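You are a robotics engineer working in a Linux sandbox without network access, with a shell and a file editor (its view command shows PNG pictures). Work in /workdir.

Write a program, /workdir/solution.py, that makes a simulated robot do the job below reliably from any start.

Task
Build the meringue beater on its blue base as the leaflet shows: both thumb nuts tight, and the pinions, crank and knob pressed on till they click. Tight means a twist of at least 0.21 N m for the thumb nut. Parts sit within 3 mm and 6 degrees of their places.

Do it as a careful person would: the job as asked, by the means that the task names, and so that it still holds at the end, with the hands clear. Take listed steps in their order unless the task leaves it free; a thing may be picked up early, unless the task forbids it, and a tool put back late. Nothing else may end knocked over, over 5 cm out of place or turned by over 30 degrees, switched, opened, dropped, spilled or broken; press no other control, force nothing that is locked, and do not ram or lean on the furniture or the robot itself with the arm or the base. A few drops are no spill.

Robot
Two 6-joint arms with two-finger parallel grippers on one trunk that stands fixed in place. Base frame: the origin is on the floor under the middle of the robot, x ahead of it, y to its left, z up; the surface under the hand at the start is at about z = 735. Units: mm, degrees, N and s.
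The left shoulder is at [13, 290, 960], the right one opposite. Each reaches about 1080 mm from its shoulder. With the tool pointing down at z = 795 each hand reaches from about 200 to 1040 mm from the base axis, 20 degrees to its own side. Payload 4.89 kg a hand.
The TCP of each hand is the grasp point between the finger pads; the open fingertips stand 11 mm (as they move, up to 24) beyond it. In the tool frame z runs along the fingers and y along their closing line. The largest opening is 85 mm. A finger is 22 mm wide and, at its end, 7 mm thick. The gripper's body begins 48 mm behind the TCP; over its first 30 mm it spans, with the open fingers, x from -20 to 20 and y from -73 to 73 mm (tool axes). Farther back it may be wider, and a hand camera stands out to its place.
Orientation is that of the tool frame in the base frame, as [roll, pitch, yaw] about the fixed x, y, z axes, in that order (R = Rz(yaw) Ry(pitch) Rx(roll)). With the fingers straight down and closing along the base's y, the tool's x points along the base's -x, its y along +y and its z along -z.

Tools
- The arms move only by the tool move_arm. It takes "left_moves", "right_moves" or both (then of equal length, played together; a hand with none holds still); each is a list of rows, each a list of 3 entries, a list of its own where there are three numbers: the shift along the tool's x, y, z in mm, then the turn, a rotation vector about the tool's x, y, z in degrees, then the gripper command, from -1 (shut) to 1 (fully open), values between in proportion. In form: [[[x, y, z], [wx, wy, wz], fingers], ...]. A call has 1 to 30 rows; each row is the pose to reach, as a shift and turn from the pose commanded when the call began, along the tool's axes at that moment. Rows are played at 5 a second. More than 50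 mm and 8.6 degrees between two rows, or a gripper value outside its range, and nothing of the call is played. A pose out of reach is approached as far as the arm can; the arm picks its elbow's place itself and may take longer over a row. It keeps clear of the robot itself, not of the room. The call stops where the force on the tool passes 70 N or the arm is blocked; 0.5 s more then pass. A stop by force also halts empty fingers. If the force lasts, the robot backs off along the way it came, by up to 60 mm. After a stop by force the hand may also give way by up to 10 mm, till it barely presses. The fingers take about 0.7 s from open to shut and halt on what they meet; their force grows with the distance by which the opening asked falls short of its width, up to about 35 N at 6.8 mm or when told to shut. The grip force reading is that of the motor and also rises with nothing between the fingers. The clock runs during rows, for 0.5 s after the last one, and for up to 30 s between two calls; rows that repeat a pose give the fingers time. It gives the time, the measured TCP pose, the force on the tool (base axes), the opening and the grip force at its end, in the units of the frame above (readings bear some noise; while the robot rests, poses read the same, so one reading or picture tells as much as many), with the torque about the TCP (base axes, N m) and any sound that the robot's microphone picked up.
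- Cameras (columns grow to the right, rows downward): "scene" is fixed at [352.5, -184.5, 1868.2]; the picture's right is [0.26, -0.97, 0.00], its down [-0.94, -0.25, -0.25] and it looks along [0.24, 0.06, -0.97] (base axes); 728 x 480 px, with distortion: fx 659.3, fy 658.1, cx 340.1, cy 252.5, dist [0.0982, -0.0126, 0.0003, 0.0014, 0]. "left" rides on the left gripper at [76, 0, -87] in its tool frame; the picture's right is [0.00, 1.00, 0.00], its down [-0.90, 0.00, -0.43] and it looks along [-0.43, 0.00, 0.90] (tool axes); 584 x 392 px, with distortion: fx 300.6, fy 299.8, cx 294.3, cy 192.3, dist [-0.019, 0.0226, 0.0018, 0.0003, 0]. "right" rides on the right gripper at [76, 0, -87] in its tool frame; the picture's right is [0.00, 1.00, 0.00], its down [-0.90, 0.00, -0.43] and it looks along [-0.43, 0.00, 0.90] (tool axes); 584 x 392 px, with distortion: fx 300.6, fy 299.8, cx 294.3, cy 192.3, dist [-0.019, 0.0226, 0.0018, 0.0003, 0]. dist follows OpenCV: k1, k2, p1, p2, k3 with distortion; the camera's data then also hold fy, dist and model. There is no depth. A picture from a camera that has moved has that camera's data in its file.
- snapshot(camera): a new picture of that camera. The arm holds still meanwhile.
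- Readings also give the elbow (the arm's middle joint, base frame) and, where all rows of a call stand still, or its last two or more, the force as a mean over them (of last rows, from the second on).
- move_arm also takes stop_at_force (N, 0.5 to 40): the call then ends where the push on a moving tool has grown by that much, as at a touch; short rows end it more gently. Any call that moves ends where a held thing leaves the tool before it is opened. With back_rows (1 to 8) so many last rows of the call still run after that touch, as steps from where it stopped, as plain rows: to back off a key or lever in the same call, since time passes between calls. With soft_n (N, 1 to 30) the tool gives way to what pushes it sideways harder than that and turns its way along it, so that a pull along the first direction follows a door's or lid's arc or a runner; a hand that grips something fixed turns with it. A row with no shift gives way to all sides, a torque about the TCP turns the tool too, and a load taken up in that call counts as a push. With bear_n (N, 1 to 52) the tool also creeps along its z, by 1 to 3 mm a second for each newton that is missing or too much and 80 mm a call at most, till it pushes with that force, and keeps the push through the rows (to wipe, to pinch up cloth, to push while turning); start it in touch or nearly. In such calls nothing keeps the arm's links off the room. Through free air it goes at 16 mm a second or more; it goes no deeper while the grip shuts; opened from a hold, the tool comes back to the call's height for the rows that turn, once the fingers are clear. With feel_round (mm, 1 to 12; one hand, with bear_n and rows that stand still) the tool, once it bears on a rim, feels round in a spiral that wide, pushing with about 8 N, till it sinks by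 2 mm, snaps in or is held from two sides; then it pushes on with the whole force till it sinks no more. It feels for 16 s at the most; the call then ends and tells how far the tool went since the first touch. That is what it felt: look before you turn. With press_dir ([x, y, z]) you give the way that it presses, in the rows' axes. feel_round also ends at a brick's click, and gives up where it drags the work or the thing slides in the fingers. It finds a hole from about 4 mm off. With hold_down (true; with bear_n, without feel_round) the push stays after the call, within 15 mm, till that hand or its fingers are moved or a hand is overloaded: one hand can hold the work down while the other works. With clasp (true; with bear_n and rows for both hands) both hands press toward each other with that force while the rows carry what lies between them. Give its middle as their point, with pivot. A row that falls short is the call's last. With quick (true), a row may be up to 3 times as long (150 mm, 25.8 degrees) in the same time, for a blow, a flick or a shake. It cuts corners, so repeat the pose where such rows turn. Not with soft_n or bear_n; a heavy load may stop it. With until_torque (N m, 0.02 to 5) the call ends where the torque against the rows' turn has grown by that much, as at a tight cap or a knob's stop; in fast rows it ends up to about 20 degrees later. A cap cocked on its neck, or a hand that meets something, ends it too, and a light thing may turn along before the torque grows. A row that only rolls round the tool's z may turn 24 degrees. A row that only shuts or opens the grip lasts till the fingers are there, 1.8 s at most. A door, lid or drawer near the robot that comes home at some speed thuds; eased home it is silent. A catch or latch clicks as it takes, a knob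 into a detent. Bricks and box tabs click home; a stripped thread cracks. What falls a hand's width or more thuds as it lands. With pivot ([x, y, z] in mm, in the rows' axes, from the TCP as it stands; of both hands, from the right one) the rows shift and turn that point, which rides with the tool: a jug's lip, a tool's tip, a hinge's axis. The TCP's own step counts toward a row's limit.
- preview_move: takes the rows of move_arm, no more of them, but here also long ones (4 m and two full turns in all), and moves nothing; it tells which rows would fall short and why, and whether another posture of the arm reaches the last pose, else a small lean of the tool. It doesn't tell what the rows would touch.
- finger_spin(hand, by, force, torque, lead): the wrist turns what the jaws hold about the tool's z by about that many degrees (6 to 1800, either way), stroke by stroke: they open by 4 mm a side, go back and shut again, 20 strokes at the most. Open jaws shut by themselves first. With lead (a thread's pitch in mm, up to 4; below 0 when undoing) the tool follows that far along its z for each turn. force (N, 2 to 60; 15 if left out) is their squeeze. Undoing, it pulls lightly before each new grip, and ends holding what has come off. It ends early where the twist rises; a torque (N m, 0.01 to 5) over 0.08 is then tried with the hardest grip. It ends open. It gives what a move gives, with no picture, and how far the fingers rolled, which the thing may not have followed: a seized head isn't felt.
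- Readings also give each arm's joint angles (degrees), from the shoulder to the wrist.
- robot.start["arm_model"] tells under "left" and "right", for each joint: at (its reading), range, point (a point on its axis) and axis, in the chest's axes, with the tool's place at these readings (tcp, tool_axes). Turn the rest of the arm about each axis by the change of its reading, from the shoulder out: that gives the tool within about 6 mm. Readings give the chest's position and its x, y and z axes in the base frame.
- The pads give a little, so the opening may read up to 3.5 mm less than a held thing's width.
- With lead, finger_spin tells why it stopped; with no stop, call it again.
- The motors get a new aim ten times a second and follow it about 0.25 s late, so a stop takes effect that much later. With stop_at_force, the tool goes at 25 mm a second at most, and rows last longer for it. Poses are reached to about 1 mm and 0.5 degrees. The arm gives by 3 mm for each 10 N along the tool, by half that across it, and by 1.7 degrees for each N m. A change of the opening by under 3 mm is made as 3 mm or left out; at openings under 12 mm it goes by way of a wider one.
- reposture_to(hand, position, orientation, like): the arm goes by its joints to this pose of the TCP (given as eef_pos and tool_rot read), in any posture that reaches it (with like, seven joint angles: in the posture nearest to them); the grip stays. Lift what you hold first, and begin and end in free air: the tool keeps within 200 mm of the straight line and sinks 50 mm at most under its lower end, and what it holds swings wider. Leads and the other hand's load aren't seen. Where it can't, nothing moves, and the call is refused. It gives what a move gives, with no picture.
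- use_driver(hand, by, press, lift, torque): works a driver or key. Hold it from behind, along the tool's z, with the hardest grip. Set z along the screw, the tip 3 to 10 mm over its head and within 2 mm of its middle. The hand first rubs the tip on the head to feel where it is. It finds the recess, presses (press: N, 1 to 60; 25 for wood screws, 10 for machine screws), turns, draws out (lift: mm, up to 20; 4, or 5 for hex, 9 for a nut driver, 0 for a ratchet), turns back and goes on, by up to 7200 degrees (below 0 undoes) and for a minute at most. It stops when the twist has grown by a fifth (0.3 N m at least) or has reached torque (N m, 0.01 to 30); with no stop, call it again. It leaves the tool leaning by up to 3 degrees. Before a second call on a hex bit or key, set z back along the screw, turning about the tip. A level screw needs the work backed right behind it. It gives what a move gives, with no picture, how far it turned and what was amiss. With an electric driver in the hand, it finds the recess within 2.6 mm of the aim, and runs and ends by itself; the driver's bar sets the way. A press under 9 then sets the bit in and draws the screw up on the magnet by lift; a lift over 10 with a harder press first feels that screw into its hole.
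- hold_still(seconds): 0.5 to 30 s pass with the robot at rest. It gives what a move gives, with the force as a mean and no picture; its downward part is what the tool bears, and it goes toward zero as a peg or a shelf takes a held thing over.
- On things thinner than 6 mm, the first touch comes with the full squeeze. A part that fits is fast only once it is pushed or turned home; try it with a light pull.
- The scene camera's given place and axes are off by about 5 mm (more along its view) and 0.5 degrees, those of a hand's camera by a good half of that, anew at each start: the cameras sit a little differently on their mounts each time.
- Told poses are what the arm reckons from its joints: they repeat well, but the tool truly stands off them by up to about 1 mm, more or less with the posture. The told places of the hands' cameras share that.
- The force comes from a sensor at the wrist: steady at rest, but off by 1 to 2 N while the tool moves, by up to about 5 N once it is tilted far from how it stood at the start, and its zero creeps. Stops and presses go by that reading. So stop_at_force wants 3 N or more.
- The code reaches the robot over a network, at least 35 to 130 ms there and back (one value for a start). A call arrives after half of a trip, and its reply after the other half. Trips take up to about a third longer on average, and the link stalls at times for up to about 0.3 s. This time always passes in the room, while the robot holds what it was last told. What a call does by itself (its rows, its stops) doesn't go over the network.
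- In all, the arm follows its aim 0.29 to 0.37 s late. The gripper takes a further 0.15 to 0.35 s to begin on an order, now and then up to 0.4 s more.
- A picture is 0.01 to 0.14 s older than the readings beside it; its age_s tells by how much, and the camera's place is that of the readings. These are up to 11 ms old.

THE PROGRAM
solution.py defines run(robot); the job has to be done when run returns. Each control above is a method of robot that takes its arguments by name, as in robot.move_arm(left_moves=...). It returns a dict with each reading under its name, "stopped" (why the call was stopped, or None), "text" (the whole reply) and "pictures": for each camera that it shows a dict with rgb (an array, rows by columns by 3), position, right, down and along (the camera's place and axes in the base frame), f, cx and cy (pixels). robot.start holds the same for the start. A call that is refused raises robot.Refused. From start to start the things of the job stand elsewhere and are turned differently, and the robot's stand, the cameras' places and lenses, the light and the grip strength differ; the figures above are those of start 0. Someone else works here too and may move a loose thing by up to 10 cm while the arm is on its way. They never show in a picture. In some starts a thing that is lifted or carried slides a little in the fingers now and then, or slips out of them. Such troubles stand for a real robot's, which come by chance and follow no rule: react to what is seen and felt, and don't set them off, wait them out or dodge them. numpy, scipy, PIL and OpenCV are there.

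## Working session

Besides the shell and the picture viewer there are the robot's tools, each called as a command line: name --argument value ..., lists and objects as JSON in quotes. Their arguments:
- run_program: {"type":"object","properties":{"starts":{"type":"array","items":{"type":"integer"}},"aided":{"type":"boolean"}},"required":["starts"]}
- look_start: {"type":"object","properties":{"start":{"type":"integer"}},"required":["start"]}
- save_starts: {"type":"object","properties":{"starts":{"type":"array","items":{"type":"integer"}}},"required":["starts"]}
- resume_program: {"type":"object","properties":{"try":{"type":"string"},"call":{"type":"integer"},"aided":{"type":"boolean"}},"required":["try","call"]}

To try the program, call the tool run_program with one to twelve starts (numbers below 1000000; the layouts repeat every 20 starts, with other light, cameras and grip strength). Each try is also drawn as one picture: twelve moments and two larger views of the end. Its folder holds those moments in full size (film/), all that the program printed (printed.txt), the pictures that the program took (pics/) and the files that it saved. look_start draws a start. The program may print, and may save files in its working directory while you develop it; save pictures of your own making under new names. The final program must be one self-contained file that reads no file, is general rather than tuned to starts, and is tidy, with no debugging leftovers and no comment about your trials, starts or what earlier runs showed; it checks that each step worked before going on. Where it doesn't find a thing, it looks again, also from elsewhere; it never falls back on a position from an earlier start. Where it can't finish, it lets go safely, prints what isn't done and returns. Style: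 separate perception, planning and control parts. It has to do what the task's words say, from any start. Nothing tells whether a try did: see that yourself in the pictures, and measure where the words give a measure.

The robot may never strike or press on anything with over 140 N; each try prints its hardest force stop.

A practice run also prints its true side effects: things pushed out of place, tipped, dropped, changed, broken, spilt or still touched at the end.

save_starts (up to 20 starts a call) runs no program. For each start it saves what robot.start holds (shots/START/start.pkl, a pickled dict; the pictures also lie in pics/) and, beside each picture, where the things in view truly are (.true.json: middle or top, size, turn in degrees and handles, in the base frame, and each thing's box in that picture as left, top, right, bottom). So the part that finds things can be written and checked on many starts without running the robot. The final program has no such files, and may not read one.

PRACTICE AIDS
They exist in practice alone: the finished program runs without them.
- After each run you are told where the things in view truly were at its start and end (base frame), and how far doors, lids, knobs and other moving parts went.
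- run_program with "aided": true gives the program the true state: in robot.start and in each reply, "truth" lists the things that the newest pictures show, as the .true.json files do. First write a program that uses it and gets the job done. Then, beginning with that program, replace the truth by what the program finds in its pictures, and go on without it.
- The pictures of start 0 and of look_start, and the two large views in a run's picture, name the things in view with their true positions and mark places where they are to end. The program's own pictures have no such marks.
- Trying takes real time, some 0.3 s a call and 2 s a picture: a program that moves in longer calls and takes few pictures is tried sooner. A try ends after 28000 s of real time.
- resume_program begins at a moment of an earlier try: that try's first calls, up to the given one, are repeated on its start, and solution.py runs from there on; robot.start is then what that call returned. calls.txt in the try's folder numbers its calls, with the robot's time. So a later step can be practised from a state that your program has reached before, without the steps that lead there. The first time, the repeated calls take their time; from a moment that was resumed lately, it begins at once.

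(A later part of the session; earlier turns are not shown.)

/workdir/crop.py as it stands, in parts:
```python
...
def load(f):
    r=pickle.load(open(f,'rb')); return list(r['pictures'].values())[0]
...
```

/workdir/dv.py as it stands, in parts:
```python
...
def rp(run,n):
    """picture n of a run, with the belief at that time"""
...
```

```bash
cd /workdir && tail -n 100 runs/024_start208/log.txt | cut -c1-190
```

```text
1438.1   took crank lean 70 r [ 579.3 -144.4  764.1] w20.0 F[-1.5  1.6  1.3] load [ 580.8 -172.3   10.4] h-179.1 t90.0
1450.8    touch short 3.4 r [ 553.1 -159.9  771.9] w20.0 F[-0.2  2.5  1.8] load [ 560.1 -159.9    4. ] h89.8 t21.8
1450.8   let go r [ 553.1 -159.9  771.9] w20.0 F[-0.2  2.5  1.8] load [ 560.1 -159.9    4. ] h89.8 t21.8
1456.1 CARRY crank R lean 0 cost 6 from [ 560. -137.] to seat
1465.8    p117 detect crank 1.45/0.62@560,-138t0 1.26/0.44@559,-136t0 0.97/0.27@568,-139t90
1476.0    p118 refit [ 0.5 -0.1  0.1] [0.  0.1 1.7] [ 560.6 -160.9   -0.1] h91.1 t0.0
1483.1   took crank lean 0 r [ 562.5 -160.7  761.2] w20.0 F[-1.   1.2  0.2] load [ 561.8 -161.     0. ] h92.9 t0.1
1494.9    p119 seat True [0.1 0.4 0. ] base [820.2 -94.9  -1. ] h-92.0 t0.1 host [ -0.3   0.1 166.1] h-0.0 t0.2
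1497.4    p120 seat True [-0.2  0.4  0. ] base [819.9 -94.9  -1. ] h-92.1 t0.1 host [ -0.6   0.1 166.1] h0.0 t0.1
1502.1    touch short 6.5 r [839.7 -95.1 938.8] w20.0 F[-0.3  0.5  0.8] load [840.  -94.9 177.5] h-92.0 t0.6
1502.1   let go r [839.7 -95.1 938.8] w20.0 F[-0.3  0.5  0.8] load [840.  -94.9 177.5] h-92.0 t0.6
1507.2   p121 seated crank True [ 0.7 -0.5 -1.3] tilt 1.0 yaw -0.1 sup 0.76 col 0.96 | true z 925 tilt 1
1507.2 PRESS crank
1512.6    p122 seat True [ 0.3 -0.2 -0.3] base [819.9 -95.1  -1.3] h-91.9 t0.0 host [ -0.6   0.1 166.1] h0.0 t0.1
1518.8    touch short 6.4 r [841.  -95.7 954.2] w0.0 F[-1.   0.9  1.1]
1521.2    HEARD snap
1521.2    bear 20 {'rows': 8} r [841.  -95.6 953.2] w0.0 F[-0.5  0.3 19.6] 
1524.9   p123 seated crank True [ 1.1 -1.6 -1.3] tilt 1.9 yaw -0.1 sup 0.66 col 0.87 | true z 924 tilt 1
1539.4    p125 detect knob 0.97/0.42@952,-76t82 0.97/0.41@952,-76t82 0.67/0.16@946,-90t0
1559.1    p127 detect knob 0.94/0.39@952,-76t81 0.94/0.39@952,-76t81 0.67/0.14@953,-85t0
1579.7    p129 detect knob 0.96/0.40@952,-76t82 0.96/0.40@952,-76t82 0.68/0.16@945,-90t0
1597.7    p131 detect knob 0.93/0.38@952,-76t82 0.92/0.38@952,-76t81 0.66/0.15@953,-85t0
1617.4    p133 detect knob 0.90/0.36@952,-76t82 0.90/0.36@952,-76t82 0.64/0.14@953,-85t0
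1636.5    p135 detect knob 0.96/0.39@952,-76t81 0.95/0.39@952,-76t81 0.71/0.16@946,-90t0
1636.5 TROUBLE the knob cannot be found or taken
1636.5 recover
1655.6    p137 detect knob 0.97/0.42@952,-76t82 0.97/0.42@952,-76t82 0.67/0.18@952,-85t0
1676.1    p139 detect knob 0.98/0.43@952,-76t81 0.97/0.43@952,-76t81 0.67/0.16@946,-89t0
1695.9    p141 detect knob 0.98/0.42@952,-76t81 0.98/0.42@952,-76t82 0.67/0.17@952,-85t0
1714.9    p143 detect knob 0.97/0.40@952,-76t82 0.97/0.40@952,-76t82 0.69/0.16@946,-89t0
1734.5    p145 detect knob 0.96/0.41@952,-76t81 0.95/0.41@952,-76t81 0.70/0.18@945,-90t0
1754.2    p147 detect knob 0.97/0.41@952,-76t81 0.97/0.41@952,-76t81 0.68/0.17@952,-85t0
1754.2 TROUBLE the knob cannot be found or taken
1754.2 recover
1774.1    p149 detect knob 0.93/0.37@952,-76t81 0.93/0.37@952,-76t81 0.65/0.14@947,-90t0
1793.7    p151 detect knob 0.89/0.36@952,-76t81 0.88/0.36@952,-76t81 0.65/0.14@953,-85t0
1811.5    p153 detect knob 0.92/0.36@952,-76t82 0.92/0.36@952,-76t82 0.67/0.14@945,-89t0
1829.7    p155 detect knob 0.91/0.35@952,-76t81 0.90/0.35@952,-76t81 0.68/0.14@946,-89t0
1849.5    p157 detect knob 0.96/0.41@952,-76t81 0.96/0.40@952,-76t81 0.65/0.13@953,-85t0
1869.3    p159 detect knob 0.95/0.40@952,-76t81 0.94/0.40@952,-76t81 0.68/0.16@952,-85t0
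1869.3 TROUBLE the knob cannot be found or taken
1869.3 recover
1889.0    p161 detect knob 0.96/0.40@952,-76t82 0.96/0.40@952,-76t81 0.68/0.15@946,-90t0
1908.7    p163 detect knob 0.98/0.41@952,-76t81 0.98/0.41@952,-76t81 0.68/0.16@946,-89t0
1926.8    p165 detect knob 0.90/0.36@952,-76t81 0.90/0.36@952,-76t81 0.67/0.15@946,-90t0
1946.6    p167 detect knob 0.96/0.42@952,-76t82 0.96/0.41@952,-76t82 0.67/0.18@952,-85t0
1965.7    p169 detect knob 0.93/0.39@953,-76t81 0.92/0.39@953,-76t81 0.66/0.15@953,-85t0
1984.5    p171 detect knob 0.96/0.42@952,-76t82 0.96/0.42@952,-76t82 0.68/0.16@945,-90t0
1984.5 TROUBLE the knob cannot be found or taken
1984.5 recover
2004.3    p173 detect knob 0.94/0.38@952,-76t81 0.94/0.38@952,-76t81 0.65/0.15@947,-90t0
2024.0    p175 detect knob 0.98/0.42@952,-76t81 0.98/0.42@952,-76t81 0.69/0.15@953,-85t0
2043.7    p177 detect knob 0.95/0.41@952,-76t81 0.95/0.41@952,-76t81 0.68/0.16@953,-85t0
2063.3    p179 detect knob 0.93/0.37@952,-76t81 0.92/0.37@952,-76t81 0.66/0.14@953,-85t0
2082.8    p181 detect knob 0.94/0.38@952,-76t81 0.94/0.38@952,-76t81 0.66/0.14@946,-91t0
2102.1    p183 detect knob 0.93/0.36@952,-76t81 0.92/0.36@952,-76t81 0.68/0.15@946,-89t0
2102.1 TROUBLE the knob cannot be found or taken
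2102.1 recover
2121.2    p185 detect knob 0.88/0.33@952,-76t81 0.87/0.33@952,-76t81 0.65/0.14@945,-89t0
2140.8    p187 detect knob 0.94/0.39@952,-76t81 0.94/0.39@952,-76t81 0.68/0.16@953,-85t0
2159.4    p189 detect knob 0.88/0.34@952,-76t81 0.88/0.34@952,-76t81 0.65/0.14@946,-89t0
2177.0    p191 detect knob 0.95/0.39@953,-76t82 0.95/0.39@952,-76t81 0.70/0.16@945,-90t0
2196.9    p193 detect knob 0.96/0.40@952,-76t82 0.96/0.41@952,-76t82 0.72/0.18@946,-89t0
2216.2    p195 detect knob 0.98/0.40@952,-76t82 0.97/0.40@952,-76t82 0.69/0.16@945,-90t0
2216.2 TROUBLE the knob cannot be found or taken
2216.2 recover
2235.4    p197 detect knob 0.93/0.38@952,-76t82 0.93/0.38@952,-76t81 0.66/0.14@953,-85t0
2255.1    p199 detect knob 0.94/0.37@952,-76t81 0.93/0.37@952,-76t81 0.69/0.17@952,-87t0
2276.0    p201 detect knob 0.94/0.40@952,-76t82 0.94/0.40@952,-76t81 0.67/0.16@947,-90t0
2296.3    p203 detect knob 0.94/0.40@952,-76t81 0.93/0.40@952,-76t81 0.68/0.16@945,-90t0
2318.1    p205 detect knob 0.96/0.39@952,-76t81 0.95/0.39@952,-76t81 0.67/0.16@946,-90t0
2339.4    p207 detect knob 0.88/0.34@952,-76t81 0.88/0.34@952,-76t81 0.63/0.13@945,-90t0
2339.4 TROUBLE the knob cannot be found or taken
2339.4 recover
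2360.4    p209 detect knob 0.92/0.37@952,-76t81 0.92/0.37@952,-76t81 0.67/0.15@945,-89t0
2381.3    p211 detect knob 0.95/0.39@952,-76t82 0.95/0.40@952,-76t82 0.68/0.16@953,-85t0
2401.9    p213 detect knob 1.02/0.43@952,-76t82 1.01/0.43@952,-76t82 0.70/0.16@946,-89t0
2423.1    p215 detect knob 0.97/0.41@952,-76t82 0.97/0.41@952,-76t82 0.68/0.17@945,-89t0
2441.5    p217 detect knob 0.93/0.39@952,-76t81 0.93/0.39@952,-76t81 0.68/0.17@945,-91t0
2462.4    p219 detect knob 0.96/0.42@952,-76t81 0.96/0.42@952,-76t81 0.66/0.15@953,-85t0
2462.4 TROUBLE the knob cannot be found or taken
2462.4 recover
2483.3    p221 detect knob 0.96/0.40@952,-76t81 0.96/0.40@952,-76t81 0.66/0.15@947,-90t0
2503.8    p223 detect knob 0.90/0.36@952,-76t81 0.90/0.36@952,-76t81 0.65/0.14@945,-90t0
2524.8    p225 detect knob 0.97/0.39@952,-76t81 0.96/0.39@952,-76t81 0.67/0.16@946,-89t0
2545.7    p227 detect knob 0.94/0.38@952,-76t81 0.93/0.37@952,-76t81 0.67/0.15@953,-86t0
2566.0    p229 detect knob 0.95/0.39@952,-76t81 0.95/0.39@952,-76t81 0.67/0.16@953,-87t0
2587.2    p231 detect knob 0.95/0.38@952,-76t81 0.94/0.39@952,-76t82 0.67/0.16@945,-90t0
2587.2 TROUBLE the knob cannot be found or taken
2587.2 recover
2605.9    p233 detect knob 0.92/0.38@952,-76t81 0.92/0.38@952,-76t81 0.67/0.16@945,-90t0
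2625.4    p235 detect knob 0.97/0.41@952,-76t81 0.96/0.41@952,-76t81 0.67/0.16@953,-85t0
2643.6    p237 detect knob 0.96/0.38@952,-76t81 0.95/0.38@952,-76t81 0.66/0.14@953,-85t0
2662.7    p239 detect knob 0.95/0.39@952,-76t81 0.95/0.39@952,-76t81 0.68/0.16@952,-85t0
2683.8    p241 detect knob 0.97/0.40@952,-76t82 0.97/0.40@952,-76t81 0.72/0.18@945,-90t0
2704.3    p243 detect knob 0.97/0.43@952,-76t81 0.97/0.43@952,-76t81 0.66/0.16@946,-89t0
2704.3 TROUBLE the knob cannot be found or taken
2704.3 TROUBLE the knob cannot be found or taken
2704.3 recover
2717.3 END
```

```bash
cd /workdir && grep -n -E "knob|TOW|TROUBLE" runs/024_start208/log.txt | head -40 | cut -c1-200; echo; grep -n -E "pinion|TOW|TROUBLE" runs/024_start211/log.txt | head -50 | cut -c1-200
```

```text
16:  20.7    p5 detect knob 0.89/0.34@924,-47t81 0.87/0.33@924,-47t81 0.71/0.33@925,-46t81
17:  63.3    p7 detect knob 1.03/0.37@928,-47t81 1.03/0.37@928,-47t81 0.78/0.24@921,-43t0
19:  63.3 CARRY knob R lean 75 cost 23 from [928.4 -46.6] to [ 520.  -182.2    8.9] h-90.0 t81.5
20:  86.2    p9 detect knob 0.96/0.37@928,-47t81 0.94/0.37@928,-47t81 0.71/0.21@922,-44t0
22:  94.1 TROUBLE the knob has moved
24:  94.1 CARRY knob R lean 75 cost 28 from [928.3 -46.9] to [ 520.  -182.2    8.9] h-90.0 t81.5
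25: 118.2    p12 detect knob 0.96/0.36@929,-47t81 0.93/0.31@925,-46t82 0.77/0.24@917,-49t0
27: 123.6 TROUBLE the knob has moved
29: 127.3 CARRY knob R lean 75 cost 33 from [928.6 -46.7] to [ 520.  -182.2    8.9] h-90.0 t81.5
30: 151.1    p15 detect knob 0.95/0.33@928,-47t81 0.93/0.33@928,-47t81 0.74/0.22@917,-48t0
32: 163.9 TROUBLE the fingers missed the knob
34: 169.4 CARRY knob R lean 75 cost 39 from [924.5 -46.6] to [ 520.  -182.2    8.9] h-90.0 t81.5
35: 193.9    p18 detect knob 1.16/0.50@952,-76t81 1.16/0.50@952,-76t81 0.75/0.21@948,-70t0
36: 203.8    p20 detect knob 1.11/0.48@952,-76t82 1.10/0.48@952,-76t82 0.76/0.33@949,-68t0
37: 219.2    p22 detect knob 1.01/0.44@952,-76t81 0.96/0.41@950,-75t81 0.63/0.21@954,-66t0
38: 219.2 TROUBLE the knob cannot be taken that way
185:1305.3 TROUBLE the crank has moved
189:1329.8 TROUBLE the crank cannot be taken that way
218:1539.4    p125 detect knob 0.97/0.42@952,-76t82 0.97/0.41@952,-76t82 0.67/0.16@946,-90t0
219:1559.1    p127 detect knob 0.94/0.39@952,-76t81 0.94/0.39@952,-76t81 0.67/0.14@953,-85t0
220:1579.7    p129 detect knob 0.96/0.40@952,-76t82 0.96/0.40@952,-76t82 0.68/0.16@945,-90t0
221:1597.7    p131 detect knob 0.93/0.38@952,-76t82 0.92/0.38@952,-76t81 0.66/0.15@953,-85t0
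222:1617.4    p133 detect knob 0.90/0.36@952,-76t82 0.90/0.36@952,-76t82 0.64/0.14@953,-85t0
223:1636.5    p135 detect knob 0.96/0.39@952,-76t81 0.95/0.39@952,-76t81 0.71/0.16@946,-90t0
224:1636.5 TROUBLE the knob cannot be found or taken
226:1655.6    p137 detect knob 0.97/0.42@952,-76t82 0.97/0.42@952,-76t82 0.67/0.18@952,-85t0
227:1676.1    p139 detect knob 0.98/0.43@952,-76t81 0.97/0.43@952,-76t81 0.67/0.16@946,-89t0
228:1695.9    p141 detect knob 0.98/0.42@952,-76t81 0.98/0.42@952,-76t82 0.67/0.17@952,-85t0
229:1714.9    p143 detect knob 0.97/0.40@952,-76t82 0.97/0.40@952,-76t82 0.69/0.16@946,-89t0
230:1734.5    p145 detect knob 0.96/0.41@952,-76t81 0.95/0.41@952,-76t81 0.70/0.18@945,-90t0
231:1754.2    p147 detect knob 0.97/0.41@952,-76t81 0.97/0.41@952,-76t81 0.68/0.17@952,-85t0
232:1754.2 TROUBLE the knob cannot be found or taken
234:1774.1    p149 detect knob 0.93/0.37@952,-76t81 0.93/0.37@952,-76t81 0.65/0.14@947,-90t0
235:1793.7    p151 detect knob 0.89/0.36@952,-76t81 0.88/0.36@952,-76t81 0.65/0.14@953,-85t0
236:1811.5    p153 detect knob 0.92/0.36@952,-76t82 0.92/0.36@952,-76t82 0.67/0.14@945,-89t0
237:1829.7    p155 detect knob 0.91/0.35@952,-76t81 0.90/0.35@952,-76t81 0.68/0.14@946,-89t0
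238:1849.5    p157 detect knob 0.96/0.41@952,-76t81 0.96/0.40@952,-76t81 0.65/0.13@953,-85t0
239:1869.3    p159 detect knob 0.95/0.40@952,-76t81 0.94/0.40@952,-76t81 0.68/0.16@952,-85t0
240:1869.3 TROUBLE the knob cannot be found or taken
242:1889.0    p161 detect knob 0.96/0.40@952,-76t82 0.96/0.40@952,-76t81 0.68/0.15@946,-90t0

12:  19.9    p5 detect pinion 1.05/0.23@639,147t0 0.97/0.19@993,-145t0
20:  78.2 TOW 23.4 (array([-29. ,  -7.8,   0. ]), (82.0, 0, 42))
27: 128.7 TOW 17.9 (array([-27.6,   0.9,   0. ]), (-82.0, 0, 42))
84: 484.0 CARRY pinion R lean 0 cost 7 from [638.9 147.3] to seat
85: 514.0    p53 detect pinion 1.38/0.47@582,173t0 0.01/0.01@689,171t0 0.01/0.01@642,179t0
86: 522.6    p55 detect pinion 1.23/0.36@582,173t0 0.03/0.03@635,169t0 0.02/0.02@711,176t0
87: 531.1    p57 detect pinion 1.26/0.34@582,174t0 0.02/0.02@677,174t0 0.02/0.02@646,175t0
89: 544.4   took pinion lean 0 r [581.9 174.  761.4] w21.2 F[-0.7  1.3 -0.2] load [582.2 173.8   0.4] h5.0 t0.0
94: 563.3   p61 seated left pinion True [-0.4 -0.6  3.3] tilt 1.0 yaw 75.0 sup 0.41 col 0.78 | true z 892 tilt 1
95: 563.3 PRESS left pinion
100: 578.5   p63 seated left pinion True [-1.4 -0.7  3.8] tilt 1.5 yaw 74.6 sup 0.39 col 0.78 | true z 891 tilt 1
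101: 593.2   p65 seated left pinion True [ 0.1 -0.2  1.4] tilt 0.5 yaw 74.6 sup 0.34 col 0.56 | true z 891 tilt 1
102: 593.2 CARRY pinion R lean 30 cost 14 from [ 992.5 -144.7] to seat
104: 617.7    p69 detect pinion 1.33/0.44@993,-145t0 0.03/0.03@920,-142t0 0.01/0.01@954,-146t0
106: 632.9 TROUBLE the fingers missed the pinion
108: 638.1 CARRY pinion R lean 30 cost 14 from [ 992.5 -145.2] to seat
110: 673.3    p74 detect pinion 1.35/0.45@998,-140t0
112: 686.5 TROUBLE the fingers missed the pinion
114: 692.1 CARRY pinion R lean 30 cost 22 from [ 997.5 -139.5] to seat
116: 722.1    p79 detect pinion 1.32/0.44@1000,-131t0 0.01/0.01@965,-140t0
117: 722.1 TROUBLE the pinion cannot be taken that way
119: 728.0    p81 detect pinion 1.32/0.44@1000,-131t0
120: 735.0    p83 detect pinion 1.32/0.44@1001,-131t0 0.01/0.01@923,-130t0
121: 742.6    p85 detect pinion 1.32/0.43@1000,-131t0 0.01/0.01@973,-131t0
122: 749.6    p87 detect pinion 1.33/0.44@1000,-131t0 0.01/0.01@931,-131t0
123: 757.2    p89 detect pinion 1.31/0.43@1000,-131t0 0.03/0.03@1004,-68t0
124: 764.2    p91 detect pinion 1.31/0.44@1000,-131t0 0.01/0.01@972,-134t0
125: 764.2 TROUBLE the pinion cannot be found or taken
127: 775.4    p93 detect pinion 1.27/0.42@1000,-131t0 0.02/0.02@934,-131t0 0.01/0.01@1007,-69t0
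128: 792.0    p95 detect pinion 1.24/0.41@1000,-131t0 0.02/0.02@1008,-71t0
129: 807.8    p97 detect pinion 1.26/0.42@1000,-131t0
130: 822.8    p99 detect pinion 1.26/0.43@1000,-131t0 0.03/0.03@932,-128t0
131: 838.1    p101 detect pinion 1.23/0.41@1000,-131t0 0.01/0.01@968,-135t0
132: 854.1    p103 detect pinion 1.23/0.41@1000,-131t0 0.01/0.01@933,-136t0
133: 854.1 TROUBLE the pinion cannot be found or taken
135: 864.5    p105 detect pinion 1.30/0.43@1000,-131t0 0.01/0.01@932,-129t0
136: 871.0    p107 detect pinion 1.34/0.45@1000,-131t0 0.03/0.03@1009,-70t0 0.01/0.01@931,-134t0
137: 880.8    p109 detect pinion 1.32/0.44@1000,-131t0
138: 889.0    p111 detect pinion 1.31/0.43@1000,-131t0 0.01/0.01@932,-137t0
139: 896.0    p113 detect pinion 1.31/0.43@1000,-131t0 0.02/0.02@931,-127t0
140: 901.0    p115 detect pinion 1.30/0.42@1000,-131t0 0.02/0.02@932,-127t0
141: 901.0 TROUBLE the pinion cannot be found or taken
143: 911.2    p117 detect pinion 1.24/0.44@1000,-131t0 0.02/0.02@1008,-71t0
144: 922.8    p119 detect pinion 1.25/0.45@1000,-131t0 0.03/0.03@920,-133t0 0.00/0.00@967,-126t0
145: 935.1    p121 detect pinion 1.24/0.45@1000,-131t0 0.01/0.01@934,-129t0
146: 946.8    p123 detect pinion 1.26/0.45@1000,-131t0 0.01/0.01@972,-133t0
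147: 958.2    p125 detect pinion 1.25/0.45@1000,-131t0 0.00/0.00@967,-131t0
148: 970.4    p127 detect pinion 1.26/0.45@1000,-131t0 0.01/0.01@933,-131t0
149: 970.4 TROUBLE the pinion cannot be found or taken
151: 980.8    p129 detect pinion 1.30/0.40@1001,-131t0 0.01/0.01@931,-128t0
```

```bash
cd /workdir && cat src/20_parts.py
```

```text
# ----------------------------------------------------------------------------
# The things of the job. A part's frame has its origin under its axis, with z
# up, x along the line of the posts and y toward the back as it sits in the
# finished beater.
# ----------------------------------------------------------------------------

BENCH_Z = 735.0
PLATE_Z, DECK_Z = 14.8, 140.5       # the tops of the base's plate and of the deck
POST_X = 82.0
WHISK_X, WHISK_Y = 21.0, -12.0
GEAR_Y = 19.7
CRANK_THROW = 48.0
RACK_HOLE_X = 34.0
PAD_WIDTH, PAD_LENGTH, PAD_THICKNESS = 22.0, 37.5, 7.5
FULL_OPENING = 85.2


def fingertip(opening):
    """How far the fingertips stand beyond the TCP."""
    return float(np.interp(opening, [0, 10, 21, 32, 43, 54, 64, 75, 85.3],
                           [24.1, 24.4, 24.2, 23.4, 22.1, 20.2, 17.8, 14.6, 10.9]))


@dataclass(eq=False)
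class Grip:
    """A way to hold a part."""
    held: np.ndarray        # the part's pose in the tool frame
    point: tuple            # of the part, between the pads
    width: float
    opening: float          # of the jaws on the way in and out
    lean: float             # of the tool, from the part's axis
    risk: float

    def spun(self, held):
        """The same grip on a round part that is turned about its axis."""
        return replace(self, held=held, point=apply(inverse(held) @ self.held, self.point))


def grips(point, width, depths, closing=90.0, room=16.0, flips=(0,), risk=0.0, axis=np.eye(4)):
    """Grips on a point of a part. depths: for each lean, how far the point lies inside the fingertips.
    axis: turns the direction from which the leans count."""
    result = []
    for flip, (lean, depth) in product(flips, depths.items()):
        for signed in sorted({lean, -lean}):
            tool = shift(*point) @ axis @ turn(z=closing - 90 + flip) @ turn(y=180 + signed)
            tool = tool @ shift(z=depth - fingertip(width))
            result.append(Grip(inverse(tool), point, width, min(width + room, FULL_OPENING), lean, risk))
    return result


def pressing(height, y=0):
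    """The shut fingertips, upright on a part's top."""
    return grips((0, y, height), 0, {0: 0}, room=0)[0]


@dataclass(eq=False)
class Rest:
    """A way in which a part stays on the bench."""
    pose: np.ndarray        # above a point of the bench
    level: float            # the height at which its colour shows
    period: float = 360.0   # it looks the same after this turn; 0 where it is round
    risk: float = None      # of setting it down this way; None where that is never done
    depth: float = 1.0      # how far above `level` it adds to the coloured patch
    tips: tuple = (0,)      # it falls into this rest when let go at these angles about its x axis
    backdrop: float = 0.0   # known things up to this height may show behind it


@dataclass(eq=False)
class Kind:
    name: str
    shape: Shape
    colour: str
    rests: list
    sure: float             # the score from which a sighting of it is believed
    count: int = 1
    round: bool = False
    grips: list = field(default_factory=list)
    tumbles: list = field(default_factory=list)     # further rests, which it takes only by a fall
    turning: list = field(default_factory=list)     # further grips, good only for turning it over
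    marks: dict = field(default_factory=dict)       # points just under its skin whose colours tell which way up it is
    drag: Grip = None                               # how it is slid away from where it cannot be taken

    @cached_property
    def landings(self):
        """All rests that a fall may end in: on the bench, on the base's plate or on the deck."""
        least = 0 if self.colour in ('blue', 'rough') else PLATE_Z
        return [replace(rest, pose=shift(z=floor) @ rest.pose, level=rest.level + floor, backdrop=max(floor, least) + 6)
                for rest in self.rests + self.tumbles for floor in (0, PLATE_Z, DECK_Z)]


def lying(shape, roll):
    """The pose in which a shape rests on the bench once it is turned by `roll`."""
    x, y, _ = apply(roll, shape.middle)
    return shift(-x, -y, -apply(roll, shape.skin)[:, 2].min()) @ roll


def teeth(count, root, tip):
    middle = (root + tip) / 2
    tooth = np.array([(root, -1.58), (middle, -1.58), (tip, -0.8), (tip, 0.8), (middle, 1.58), (root, 1.58)])
    return np.vstack([tooth @ turn(z=360 * k / count)[:2, :2].T for k in range(count)])


def base_kind():
    shape = Shape(3.0).extruded(hull(*[(i * 80, j * 40, 26) for i in (1, -1) for j in (1, -1)]), 3, PLATE_Z)
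    shape.turned([(52.4, 14.8), (55, 14.8), (55, 20.6), (52.4, 20.6)], rims=(1, 2, 3), sides=False)
    for x in (POST_X, -POST_X):
        shape.turned([(0, 14.8), (10, 14.8), (9, 20.7), (6.9, 20.7), (6.9, 132), (3.9, 132), (3.9, 186.8),
                      (2.8, 188), (0, 188)], rims=(1, 2, 4, 6), x=x)
    by_post = [grip for x, closing in product((POST_X, -POST_X), (0, 45, 90, 135))
               for grip in grips((x, 0, 42), 13.8, {44: 6}, closing, flips=(0, 180))]
    return Kind('base', shape, 'blue', [Rest(pose(), 14, 180)], 1.15, grips=by_post)


def jar_kind():
    shape = Shape(3.0).turned([(0, 0), (49.5, 0), (50, 112), (47.5, 112), (47, 4), (0, 4)], sides=False)
    for z, radius in ((30.6, 49.5), (55.6, 49.5), (81.7, 49.5), (110.5, 49.5)):
        shape.line(circle(0, 0, radius), z)
    return Kind('jar', shape, 'glass', [Rest(pose(), 110.5, 0, 0)], 0.52, round=True,
                grips=grips((0, 48.1, 100), 4, {0: 14, 15: 14, 30: 14}, room=22, flips=(0, 180)))


def seal_kind():
    shape = Shape(2.5).turned([(45.5, 7), (50.5, 7), (50.5, 0), (53, 0), (53, 12), (45.5, 12)],
                              rims=(0, 3, 4, 5))
    return Kind('seal', shape, 'red', [Rest(pose(), 11, 0, 0, tips=(0, 70))], 1.05, round=True,
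                grips=grips((0, 48.6, 9), 8.8, {0: 6.5, 15: 4.5}, room=13, flips=(0, 180)),
                tumbles=[Rest(lying(shape, turn(y=180)), 8, 0)],
                turning=grips((0, 48.6, 2), 8.8, {125: -2}, room=16, flips=(0, 180)))


def deck_kind():
    outline = hull((POST_X, 0, 13), (-POST_X, 0, 13), (0, 0, 56.5))
    shape = Shape(2.5).extruded(outline, 0, 8, [(x, WHISK_Y, 17.5) for x in (WHISK_X, -WHISK_X)])
    for x in (POST_X, -POST_X):
        shape.turned([(5.7, 8), (10.5, 8), (10.5, 34), (5.7, 34)], rims=(1, 2, 3), x=x)
    shape.turned([(5.2, 8), (8.3, 8), (8.3, 18), (5.2, 18)], rims=(1, 2, 3), y=GEAR_Y)
    return Kind('deck', shape, 'blue', [Rest(pose(), 7, risk=0)], 1.15,
                grips=grips((0, WHISK_Y, 4), 14.5, {0: 2.5}, closing=0, room=9, flips=(0, 180))
                + grips((0, GEAR_Y, 14), 16.6, {0: 4.5, 20: 1}, flips=(0, 180), risk=6))


def whisk_kind():
    shape = Shape(1.5).turned([(0, 0), (6, 1), (13, 14), (15, 27), (13.7, 39), (3, 68), (0, 68)], sides=False)
    shape.turned([(0, 68), (2.5, 68), (2.5, 107.5), (15.3, 107.5), (16.6, 109), (16.6, 115.5), (20.1, 115.5),
                  (20.1, 118.3), (7, 118.3), (7, 123.3), (4, 123.3), (4, 138.6), (2.8, 140), (0, 140)],
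                 rims=(3, 6, 7, 8, 9, 11))
    rests = [Rest(pose(), 117, 0, 15), Rest(lying(shape, turn(y=86.7)), 20, risk=1),
             Rest(lying(shape, turn(y=93)), 24)]
    return Kind('whisk', shape, 'grey', rests, 0.95, 2, True,
                grips((0, 0, 132), 8, {0: 7, 15: 6, 30: 3.8, 42: 1.9})
                + grips((0, 0, 88), 5, {87: 12, 107: 11}, risk=1))


def pinion_kind():
    outline = teeth(11, 7.7, 12.35)
    shape = Shape(0.8).extruded(outline, 0, 10, [(0, 0, 4.7)])
    shape.ribs = np.array([(x, y, z) for x, y in outline[norm(outline) > 12] for z in np.arange(0.4, 10, 0.8)])
    shape.turned([(4.7, 10), (8, 10), (8, 16), (4.7, 16)], rims=(2, 3))
    tumbles = [Rest(lying(shape, turn(y=180)), 15, 360 / 11),
               Rest(shift(z=-1.5) @ lying(shape, turn(y=90)), 6, risk=1, depth=14),
               Rest(shift(z=-1.4) @ lying(shape, turn(y=111)), 6, depth=14)]
    return Kind('pinion', shape, 'yellow', [Rest(pose(), 9, 360 / 11, 0, tips=(0, 20))], 0.6, 2, True,
                grips((0, 0, 9), 21, {0: 7, 15: 4.5, 30: 2}), tumbles,
                grips((0, 0, 6), 21, {65: 0.5}) + grips((0, 0, 5), 21, {90: 5, 135: 2.5}))


def gear_kind():
    holes = [(x, y, 4.5) for x, y in circle(0, 0, 15.47, 6)]
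    shape = Shape(1.2).extruded(teeth(30, 25.25, 28.9), 15.4, 24.2, holes)
    shape.turned([(0, 0), (4, 0), (4, 15.4), (0, 15.4)])
    shape.turned([(0, 24.2), (5.5, 24.2), (5.5, 41.6), (3.53, 42.6), (3.53, 55), (2.5, 56), (0, 56)], rims=(1, 2, 4))
    rests = [Rest(pose(), 23, 60, 8), Rest(lying(shape, turn(y=31.8)), 8, risk=2, depth=26),
             Rest(lying(shape, turn(y=129)), 6, depth=42)]
    return Kind('gear', shape, 'red', rests, 0.6, round=True,
                grips=grips((0, 0, 35), 11, {0: 8.5, 15: 6, 30: 3.8}) + grips((0, 0, 41), 11, {85: 10}, risk=2),
                turning=grips((0, 0, 19.8), 54.5, {0: 4, 32: 6, 72: 5, 88: 5}))


def bridge_kind():
    outline = hull((POST_X, 0, 12.1), (-POST_X, 0, 12.1), (0, GEAR_Y, 15.8))
    shape = Shape(2.0).extruded(outline, 0, 6, [(POST_X, 0, 5.75), (-POST_X, 0, 5.75), (0, GEAR_Y, 6.4)])
    by_arm = [grip for side in (1, -1) for x, y, width, skew in ((45, 5.2, 38, 8), (88, 0, 25.4, 0))
              for grip in grips((side * x, y, 3), width, {0: 1.8}, 90 - side * skew, 12, (0, 180), risk=x / 10)]
    return Kind('bridge', shape, 'grey', [Rest(shift(z=16), 21), Rest(pose(), 5, risk=0)], 1.25,
                grips=grips((0, 11.7, 3), 47.6, {0: 5, 15: 3}, flips=(0, 180))
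                + grips((0, 11.7, 3), 47.6, {0: 1.8}, flips=(0, 180), risk=2), turning=by_arm, drag=pressing(6, y=6))


def nut_kind():
    shape = Shape(1.0).turned([(3.9, 0), (7, 0), (7, 6), (13.8, 6), (13.8, 15.2), (13, 16), (3.9, 16)], rims=(3, 4, 6))
    tumbles = [Rest(lying(shape, turn(y=180)), 9, 0), Rest(lying(shape, turn(y=90)), 8, risk=1, depth=16),
               Rest(lying(shape, turn(y=40)), 6, depth=16)]
    marks = {'yellow': rings((5.5, 0.7), (6.3, 3)), 'grey': rings((6, 15.3), (11, 15.3), (10.5, 6.7), (13.1, 11))}
    return Kind('nut', shape, 'grey', [Rest(pose(), 15, 0, 0)], 1.15, 2, True,
                grips((0, 0, 11), 27.6, {0: 8, 15: 6, 30: 4}), tumbles,
                grips((0, 0, 11), 27.6, {45: 2.5, 90: 6}) + grips((0, 0, 6), 27.6, {135: 1.5}), marks)


def crank_kind():
    shape = Shape(1.0).turned([(4.4, 0), (10, 0), (10, 19), (8.6, 20), (0, 20)], rims=(0, 1, 2))
    shape.extruded(rectangle(8.7, -5.1, CRANK_THROW - 6.2, 5.1), 0, 7.8)
    shape.turned([(0, 0), (8, 0), (8, 9), (2.4, 9), (2.4, 26), (0, 26)], rims=(1, 2, 4), x=CRANK_THROW)
    sides = [Rest(lying(shape, turn(x=90 * s) @ turn(z=-2.4 * s)), 10, risk=1) for s in (1, -1)]
    upright = grips((0, 0, 11), 20, {0: 8.5, 15: 6}, flips=(0, 180))
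    slanted = grips((0, 0, 21.3), 20, {70: 4.8}, closing=0, room=12, flips=(0, 180), risk=1)
    endwise = [grip for side in (90, -90)
               for grip in grips((0, 0, 10), 20, {0: 7.5, 22: 4}, flips=(0, 180), risk=1, axis=turn(x=side))]
    return Kind('crank', shape, 'grey', sides + [Rest(pose(), 7, risk=0, tips=(0, 22, -22))], 1.2,
                grips=upright + slanted + endwise)


def knob_kind():
    shape = Shape(1.0).turned([(3, 0), (8.3, 0), (8, 5.8), (11.65, 18), (12.5, 25), (10.5, 32.1), (5, 35.3), (0, 36)],
                              rims=(0, 1, 5))
    depths = {0: 12, 20: 9, 40: 4.6, 55: 6.5, 62: 6.5, 68: 8.3, 75: 8, 82: 10, 93: 9, 105: 7}
    return Kind('knob', shape, 'rough', [Rest(lying(shape, turn(y=81.5)), 13, risk=1), Rest(pose(), 25, 0, 3)],
                0.9, round=True, grips=grips((0, 0, 24), 25, depths))


def rack_kind():
    shape = Shape(4.0).extruded(rectangle(-67.5, -38, 67.5, 38), 0, 7)
    shape.extruded(rectangle(-67.5, -26, 67.5, 26), 122, 130, [(x, 0, 17.7) for x in (RACK_HOLE_X, -RACK_HOLE_X)])
    for x in (-67.5, 60.5):
        shape.extruded(rectangle(x, -26, x + 7, 26), 7, 122, edges=False, corners=True)
    return Kind('rack', shape, 'grey', [Rest(pose(), 6, 180)], 0.95)


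def block_kind():
    shape = Shape(2.0).extruded(rectangle(-23, -23, 23, 23), 0, 18, [(0, 0, 4.5)])
    return Kind('block', shape, 'wood', [Rest(pose(), 17, 90)], 1.15)


def bridge_rest_kind():
    shape = Shape(3.0).extruded(rectangle(-104, -15, 104, 27), 0, 5)
    for x in (-61, 49):
        shape.extruded(rectangle(x, -15, x + 12, 27), 5, 16)
    return Kind('bridge rest', shape, 'wood', [], np.inf)


def leaflet_kind():
    shape = Shape(8.0).extruded(rectangle(-210.5, 0, 210.5, 300), -3, 0)
    return Kind('leaflet', shape, 'foreign', [Rest(shift(z=4.5) @ turn(x=60), 4, depth=250)], 1.2)


BASE, JAR, SEAL, DECK, WHISK = base_kind(), jar_kind(), seal_kind(), deck_kind(), whisk_kind()
PINION, GEAR, BRIDGE, NUT = pinion_kind(), gear_kind(), bridge_kind(), nut_kind()
CRANK, KNOB, RACK, BLOCK = crank_kind(), knob_kind(), rack_kind(), block_kind()
BRIDGE_REST, LEAFLET = bridge_rest_kind(), leaflet_kind()


@dataclass(eq=False)
class Body:
    """A thing and where it is believed to be."""
    kind: Kind
    pose: np.ndarray
    built_in: bool = False

    @property
    def middle(self):
        return apply(self.pose, self.kind.shape.middle)

    @property
    def loose(self):
        """Whether it is a part that still waits to be built in."""
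        return bool(self.kind.grips) and not self.built_in

    def distance(self, points, reach=np.inf):
        return self.kind.shape.distance(apply(inverse(self.pose), points), reach)


@dataclass(eq=False)
class Step:
    """One part of the leaflet."""
    name: str
    kind: Kind
    seat: tuple             # of the part's origin, in the frame of the base
    rise: float             # this far above its seat it is still free of the beater
    slack: float = 2.5      # this far above its seat it may come to rest when lowered
    host: str = None        # the earlier part that it is centred on, where not the base
    probe: bool = False     # it would swing in the fingers if dragged, so it is tried at several spots instead
    push: float = 0.0       # with this force it is pushed down before it is let go
    press: Grip = None      # how it is pressed home
    screw: Grip = None      # how it is screwed tight


STEPS = [
    Step('jar', JAR, (0, 0, 15), 12),
    Step('seal', SEAL, (0, 0, 120), 14, 8, 'jar'),
    Step('deck', DECK, (0, 0, 132), 63, 2.5, push=17),
    Step('left whisk', WHISK, (-WHISK_X, WHISK_Y, 24.5), 123, 3, 'deck'),
    Step('right whisk', WHISK, (WHISK_X, WHISK_Y, 24.5), 123, 3, 'deck'),
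    Step('left pinion', PINION, (-WHISK_X, WHISK_Y, 148), 23, 5, 'left whisk', press=pressing(16)),
    Step('right pinion', PINION, (WHISK_X, WHISK_Y, 148), 23, 5, 'right whisk', press=pressing(16)),
    Step('drive gear', GEAR, (0, GEAR_Y, 134), 23, 3, 'deck'),
    Step('bridge', BRIDGE, (0, 0, 166), 31, 3),
    Step('left thumb nut', NUT, (-POST_X, 0, 172), 23, 11, screw=NUT.grips[0]),
    Step('right thumb nut', NUT, (POST_X, 0, 172), 23, 11, screw=NUT.grips[0]),
    Step('crank', CRANK, (0, GEAR_Y, 176), 21, 7, 'bridge', press=pressing(20)),
    Step('knob', KNOB, (CRANK_THROW, GEAR_Y, 185), 24, 8, 'crank', probe=True, press=pressing(36)),
]
STEP_NAMED = {step.name: step for step in STEPS}


def finger_blocks(opening):
    """The corners, in the tool frame, of convex blocks that make up the fingers."""
    y, tip = opening / 2, fingertip(opening)
    pad = rectangle(y, tip - PAD_LENGTH, y + PAD_THICKNESS, tip)
    bone = rectangle(y + 6, tip - 40, y + 14, tip - 6)
    links = [(y - 1, tip - 42), (y + 14, tip - 37), (y + 34, tip - 45), (y / 2 + 54, -66), (y / 2 - 1, -66)]
    return [np.array([(x, side * u, v) for u, v in outline for x in (-half, half)])
            for outline, half in ((pad, PAD_WIDTH / 2), (bone, 8), (links, 19)) for side in (1, -1)]
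```

```bash
cd /workdir && sed -n 1,40p runs/024_start208/log.txt | cut -c1-200 | sed -n '1,4p;18,40p'; echo; sed -n '1,3p;19,34p;102,117p' runs/024_start211/log.txt | cut -c1-200; cat w.py | head -40
```

```text
   9.7 mount left [ 74.1  -1.1 -81.2] 1.0
  20.7 mount right [ 75.4   2.4 -90.1] 0.96
  20.7    p5 detect leaflet 1.37/0.90@1049,-81t60 1.22/0.76@1252,355t60 0.65/0.19@853,-187t60
  20.7    p5 detect base 1.65/0.79@820,-95t0 0.60/0.13@822,-43t0
  63.3 front -0.51
  63.3 CARRY knob R lean 75 cost 23 from [928.4 -46.6] to [ 520.  -182.2    8.9] h-90.0 t81.5
  86.2    p9 detect knob 0.96/0.37@928,-47t81 0.94/0.37@928,-47t81 0.71/0.21@922,-44t0
  94.1    p10 refit None [945.9 -44.4   8.8] h-171.9 t81.5
  94.1 TROUBLE the knob has moved
  94.1 recover
  94.1 CARRY knob R lean 75 cost 28 from [928.3 -46.9] to [ 520.  -182.2    8.9] h-90.0 t81.5
 118.2    p12 detect knob 0.96/0.36@929,-47t81 0.93/0.31@925,-46t82 0.77/0.24@917,-49t0
 123.6    p13 refit None [946.3 -44.2   8.9] h-172.0 t81.5
 123.6 TROUBLE the knob has moved
 123.6 recover
 127.3 CARRY knob R lean 75 cost 33 from [928.6 -46.7] to [ 520.  -182.2    8.9] h-90.0 t81.5
 151.1    p15 detect knob 0.95/0.33@928,-47t81 0.93/0.33@928,-47t81 0.74/0.22@917,-48t0
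 156.7    p16 refit [-4.  0.  0.] [ 0.  -0.   6.6] [946.1 -44.1   8.9] h-171.9 t81.5
 163.9 TROUBLE the fingers missed the knob
 163.9 recover
 169.4 CARRY knob R lean 75 cost 39 from [924.5 -46.6] to [ 520.  -182.2    8.9] h-90.0 t81.5
 193.9    p18 detect knob 1.16/0.50@952,-76t81 1.16/0.50@952,-76t81 0.75/0.21@948,-70t0
 203.8    p20 detect knob 1.11/0.48@952,-76t82 1.10/0.48@952,-76t82 0.76/0.33@949,-68t0
 219.2    p22 detect knob 1.01/0.44@952,-76t81 0.96/0.41@950,-75t81 0.63/0.21@954,-66t0
 219.2 TROUBLE the knob cannot be taken that way
 219.2 recover
 219.2 CARRY jar R lean 0 cost 2 from [546.1 106.5] to seat

   8.7 mount left [ 71.1   1.9 -80.2] 0.99
  19.9 mount right [ 72.1   0.1 -85.5] 0.94
  19.9    p5 detect leaflet 1.37/0.91@1101,-90t60 0.83/0.33@913,-194t60 0.72/0.22@906,-185t60
  78.2 front -0.54
  78.2 TOW 23.4 (array([-29. ,  -7.8,   0. ]), (82.0, 0, 42))
  84.8    OFF [2.5 2.2 1.7] [ 307.5  447.8 1078.3] 21 time: 84.8|left_eef_pos: [307.5, 447.8, 1078.3]|left_tool_rot: [179.9, 0.1, -179.8]|left_ft_force: [0.2, 0.0, 0.2]|left_wrist_torque: [0.01, 0.03,
  94.9    p11 FIND BEATER True [878.2 -99.8  -0.2] h-87.4 t0.0
 103.3    p12 refit [ 0.  -0.   0.5] [-0.  -0.   0.1] [878.2 -99.8  -0.2] h-87.4 t0.0
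 110.0   took base lean 44 r [ 872.9 -173.6  791.4] w14.0 F[2.  4.5 5.1] load [878.3 -99.9   0.3] h-87.4 t0.0
 114.3   let go r [ 841.  -180.7  791.1] w13.7 F[10.1  8.3  3.6] load [ 845.8 -106.7    0.7] h-87.0 t0.2
 128.7    p14 FIND BEATER True [ 861.5 -107.6   -0.1] h-98.2 t0.0
 128.7 TOW 17.9 (array([-27.6,   0.9,   0. ]), (-82.0, 0, 42))
 144.9    p16 FIND BEATER True [ 861.4 -107.1   -0.6] h-98.2 t0.0
 154.7    p17 refit [ 0.1 -0.1  0.3] [ 0.1  0.1 -0. ] [ 861.4 -107.1   -0.6] h-98.2 t0.0
 161.6   took base lean 44 l [874.6 -13.1 790.5] w14.0 F[ 3.1 -2.5  1.6] load [ 861.3 -107.    -0.3] h-98.2 t0.1
 165.6    FELL SHORT 2.9 l [844.8  -9.8 790.3] w13.7 F[7.4 1.7 0.8] load [ 832.2 -103.4   -1. ] h-97.8 t0.5
 165.6   let go l [844.8  -9.8 790.3] w13.7 F[7.4 1.7 0.8] load [ 832.2 -103.4   -1. ] h-97.8 t0.5
 181.1    p19 FIND BEATER True [ 845.4 -104.5   -0.9] h-88.5 t0.0
 181.1 CARRY jar R lean 0 cost 2 from [ 634.  -132.2] to seat
 593.2 CARRY pinion R lean 30 cost 14 from [ 992.5 -144.7] to seat
 610.6    p67 seat True [-0.3  0.8  0.8] base [ 845.5 -104.6    0. ] h-88.5 t0.0 host [ 20.6 -10.9  24.6] h15.2 t0.5
 617.7    p69 detect pinion 1.33/0.44@993,-145t0 0.03/0.03@920,-142t0 0.01/0.01@954,-146t0
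 625.8    p70 refit [-0.1  0.1  0.3] [ 0.  -0.   0.1] [ 992.2 -145.     0.1] h22.7 t0.0
 632.9 TROUBLE the fingers missed the pinion
 632.9 recover
 638.1 CARRY pinion R lean 30 cost 14 from [ 992.5 -145.2] to seat
 664.5    p72 seat True [-0.4 -0.2 -0.1] base [ 845.2 -104.7   -0. ] h-88.5 t0.0 host [ 20.9 -11.1  24.7] h15.2 t0.4
 673.3    p74 detect pinion 1.35/0.45@998,-140t0
 679.3    p75 refit [-0.1  0.1  0.2] [ 0.  -0.   0.1] [ 997.2 -139.3    0.2] h23.9 t0.0
 686.5 TROUBLE the fingers missed the pinion
 686.5 recover
 692.1 CARRY pinion R lean 30 cost 22 from [ 997.5 -139.5] to seat
 714.4    p77 seat True [-0.  -0.1  0.1] base [ 845.2 -105.     0. ] h-88.5 t0.0 host [ 20.6 -11.4  24.7] h15.2 t0.3
 722.1    p79 detect pinion 1.32/0.44@1000,-131t0 0.01/0.01@965,-140t0
 722.1 TROUBLE the pinion cannot be taken that way
"""w.py RUN n[:kind[:half]] ... [-n no overlay] : view logged pictures"""
from dv import *
import sys
a=[x for x in sys.argv[1:] if x[0]!='-']; ims=[]; run=a[0]; size=330 if len(a)>5 else 400
for x in a[1:]:
    if 'start' in x: run=x; continue
    f=x.split(':'); v=rp(run,int(f[0]))
    if len(f)==1: im=show(v,[] if '-n' in sys.argv else v.scene.bodies,size=size)
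    else:
        bs=[b for b in v.scene.bodies if b.kind.name.startswith(f[1])]; b=min(bs,key=lambda b:norm(b.middle-v.tool[:3,3]))
        im=show(v,[] if '-n' in sys.argv else [b],float(f[2]) if len(f)>2 else b.kind.shape.size*.7,size=size,c=b.middle,others=v.scene.bodies)
    ims.append(im)
w=max(i.shape[1] for i in ims); ims=[np.pad(i,((0,0),(0,w-i.shape[1]),(0,0))) for i in ims]
grid(ims,min(len(ims),2 if w>size else 3 if len(ims)>4 else 4))
```

```bash
cd /workdir && python3 w.py 024_start208 8:knob:40 9:knob:40 10:knob:40 10 024_start211 70:pinion:30 70 2>&1 | tail -3; python3 - <<'E'
from dv import *
for r,n,k in (('024_start208',10,'knob'),('024_start208',9,'knob'),('024_start211',70,'pinion'),('024_start211',75,'pinion')):
    v=rp(r,n); import pickle
    d=pickle.load(open(f'runs/{r}/p{n:03d}.pkl','rb'))
    print(r,n,d['tool'].round(2)[:3].tolist(),[t for t in d['truth'] if k in t['name']] if d['truth'] else None)
E
```

```text
024_start208 10 [[-0.98, -0.14, 0.11, 914.4], [-0.14, 0.99, 0.02, -49.3], [-0.11, 0.0, -0.99, 822.6]] [{'name': 'wooden crank knob', 'centre': [928.0, -47.0, 746.0], 'size': [25.0, 25.0, 36.0], 'yaw': 8.0, 'tilt': 80, 'foot_top_z': [731.0, 762.0]}]
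024_start208 9 [[0.1, 0.97, 0.24, 900.0], [0.99, -0.13, 0.1, -78.1], [0.13, 0.23, -0.97, 850.3]] [{'name': 'wooden crank knob', 'centre': [928.0, -47.0, 746.0], 'size': [25.0, 25.0, 36.0], 'yaw': 8.0, 'tilt': 80, 'foot_top_z': [731.0, 762.0]}]
024_start211 70 [[-0.33, -0.92, 0.19, 976.6], [-0.8, 0.38, 0.46, -183.4], [-0.5, 0.0, -0.87, 815.5]] [{'name': 'brass pinion', 'centre': [834.0, -84.0, 891.0], 'size': [21.0, 21.0, 16.0], 'yaw': 142.0, 'tilt': 1, 'foot_top_z': [883.0, 899.0]}, {'name': 'brass pinion', 'centre': [992.0, -145.0, 743.0], 'size': [21.0, 21.0, 16.0], 'yaw': -116.0, 'tilt': 0, 'foot_top_z': [735.0, 751.0]}]
024_start211 75 [[0.31, 0.93, 0.18, 982.6], [0.81, -0.36, 0.47, -178.1], [0.5, -0.0, -0.87, 814.8]] [{'name': 'brass pinion', 'centre': [834.0, -84.0, 891.0], 'size': [21.0, 21.0, 16.0], 'yaw': 142.0, 'tilt': 1, 'foot_top_z': [883.0, 899.0]}, {'name': 'brass pinion', 'centre': [997.0, -139.0, 743.0], 'size': [21.0, 21.0, 16.0], 'yaw': -115.0, 'tilt': 0, 'foot_top_z': [735.0, 751.0]}]
```

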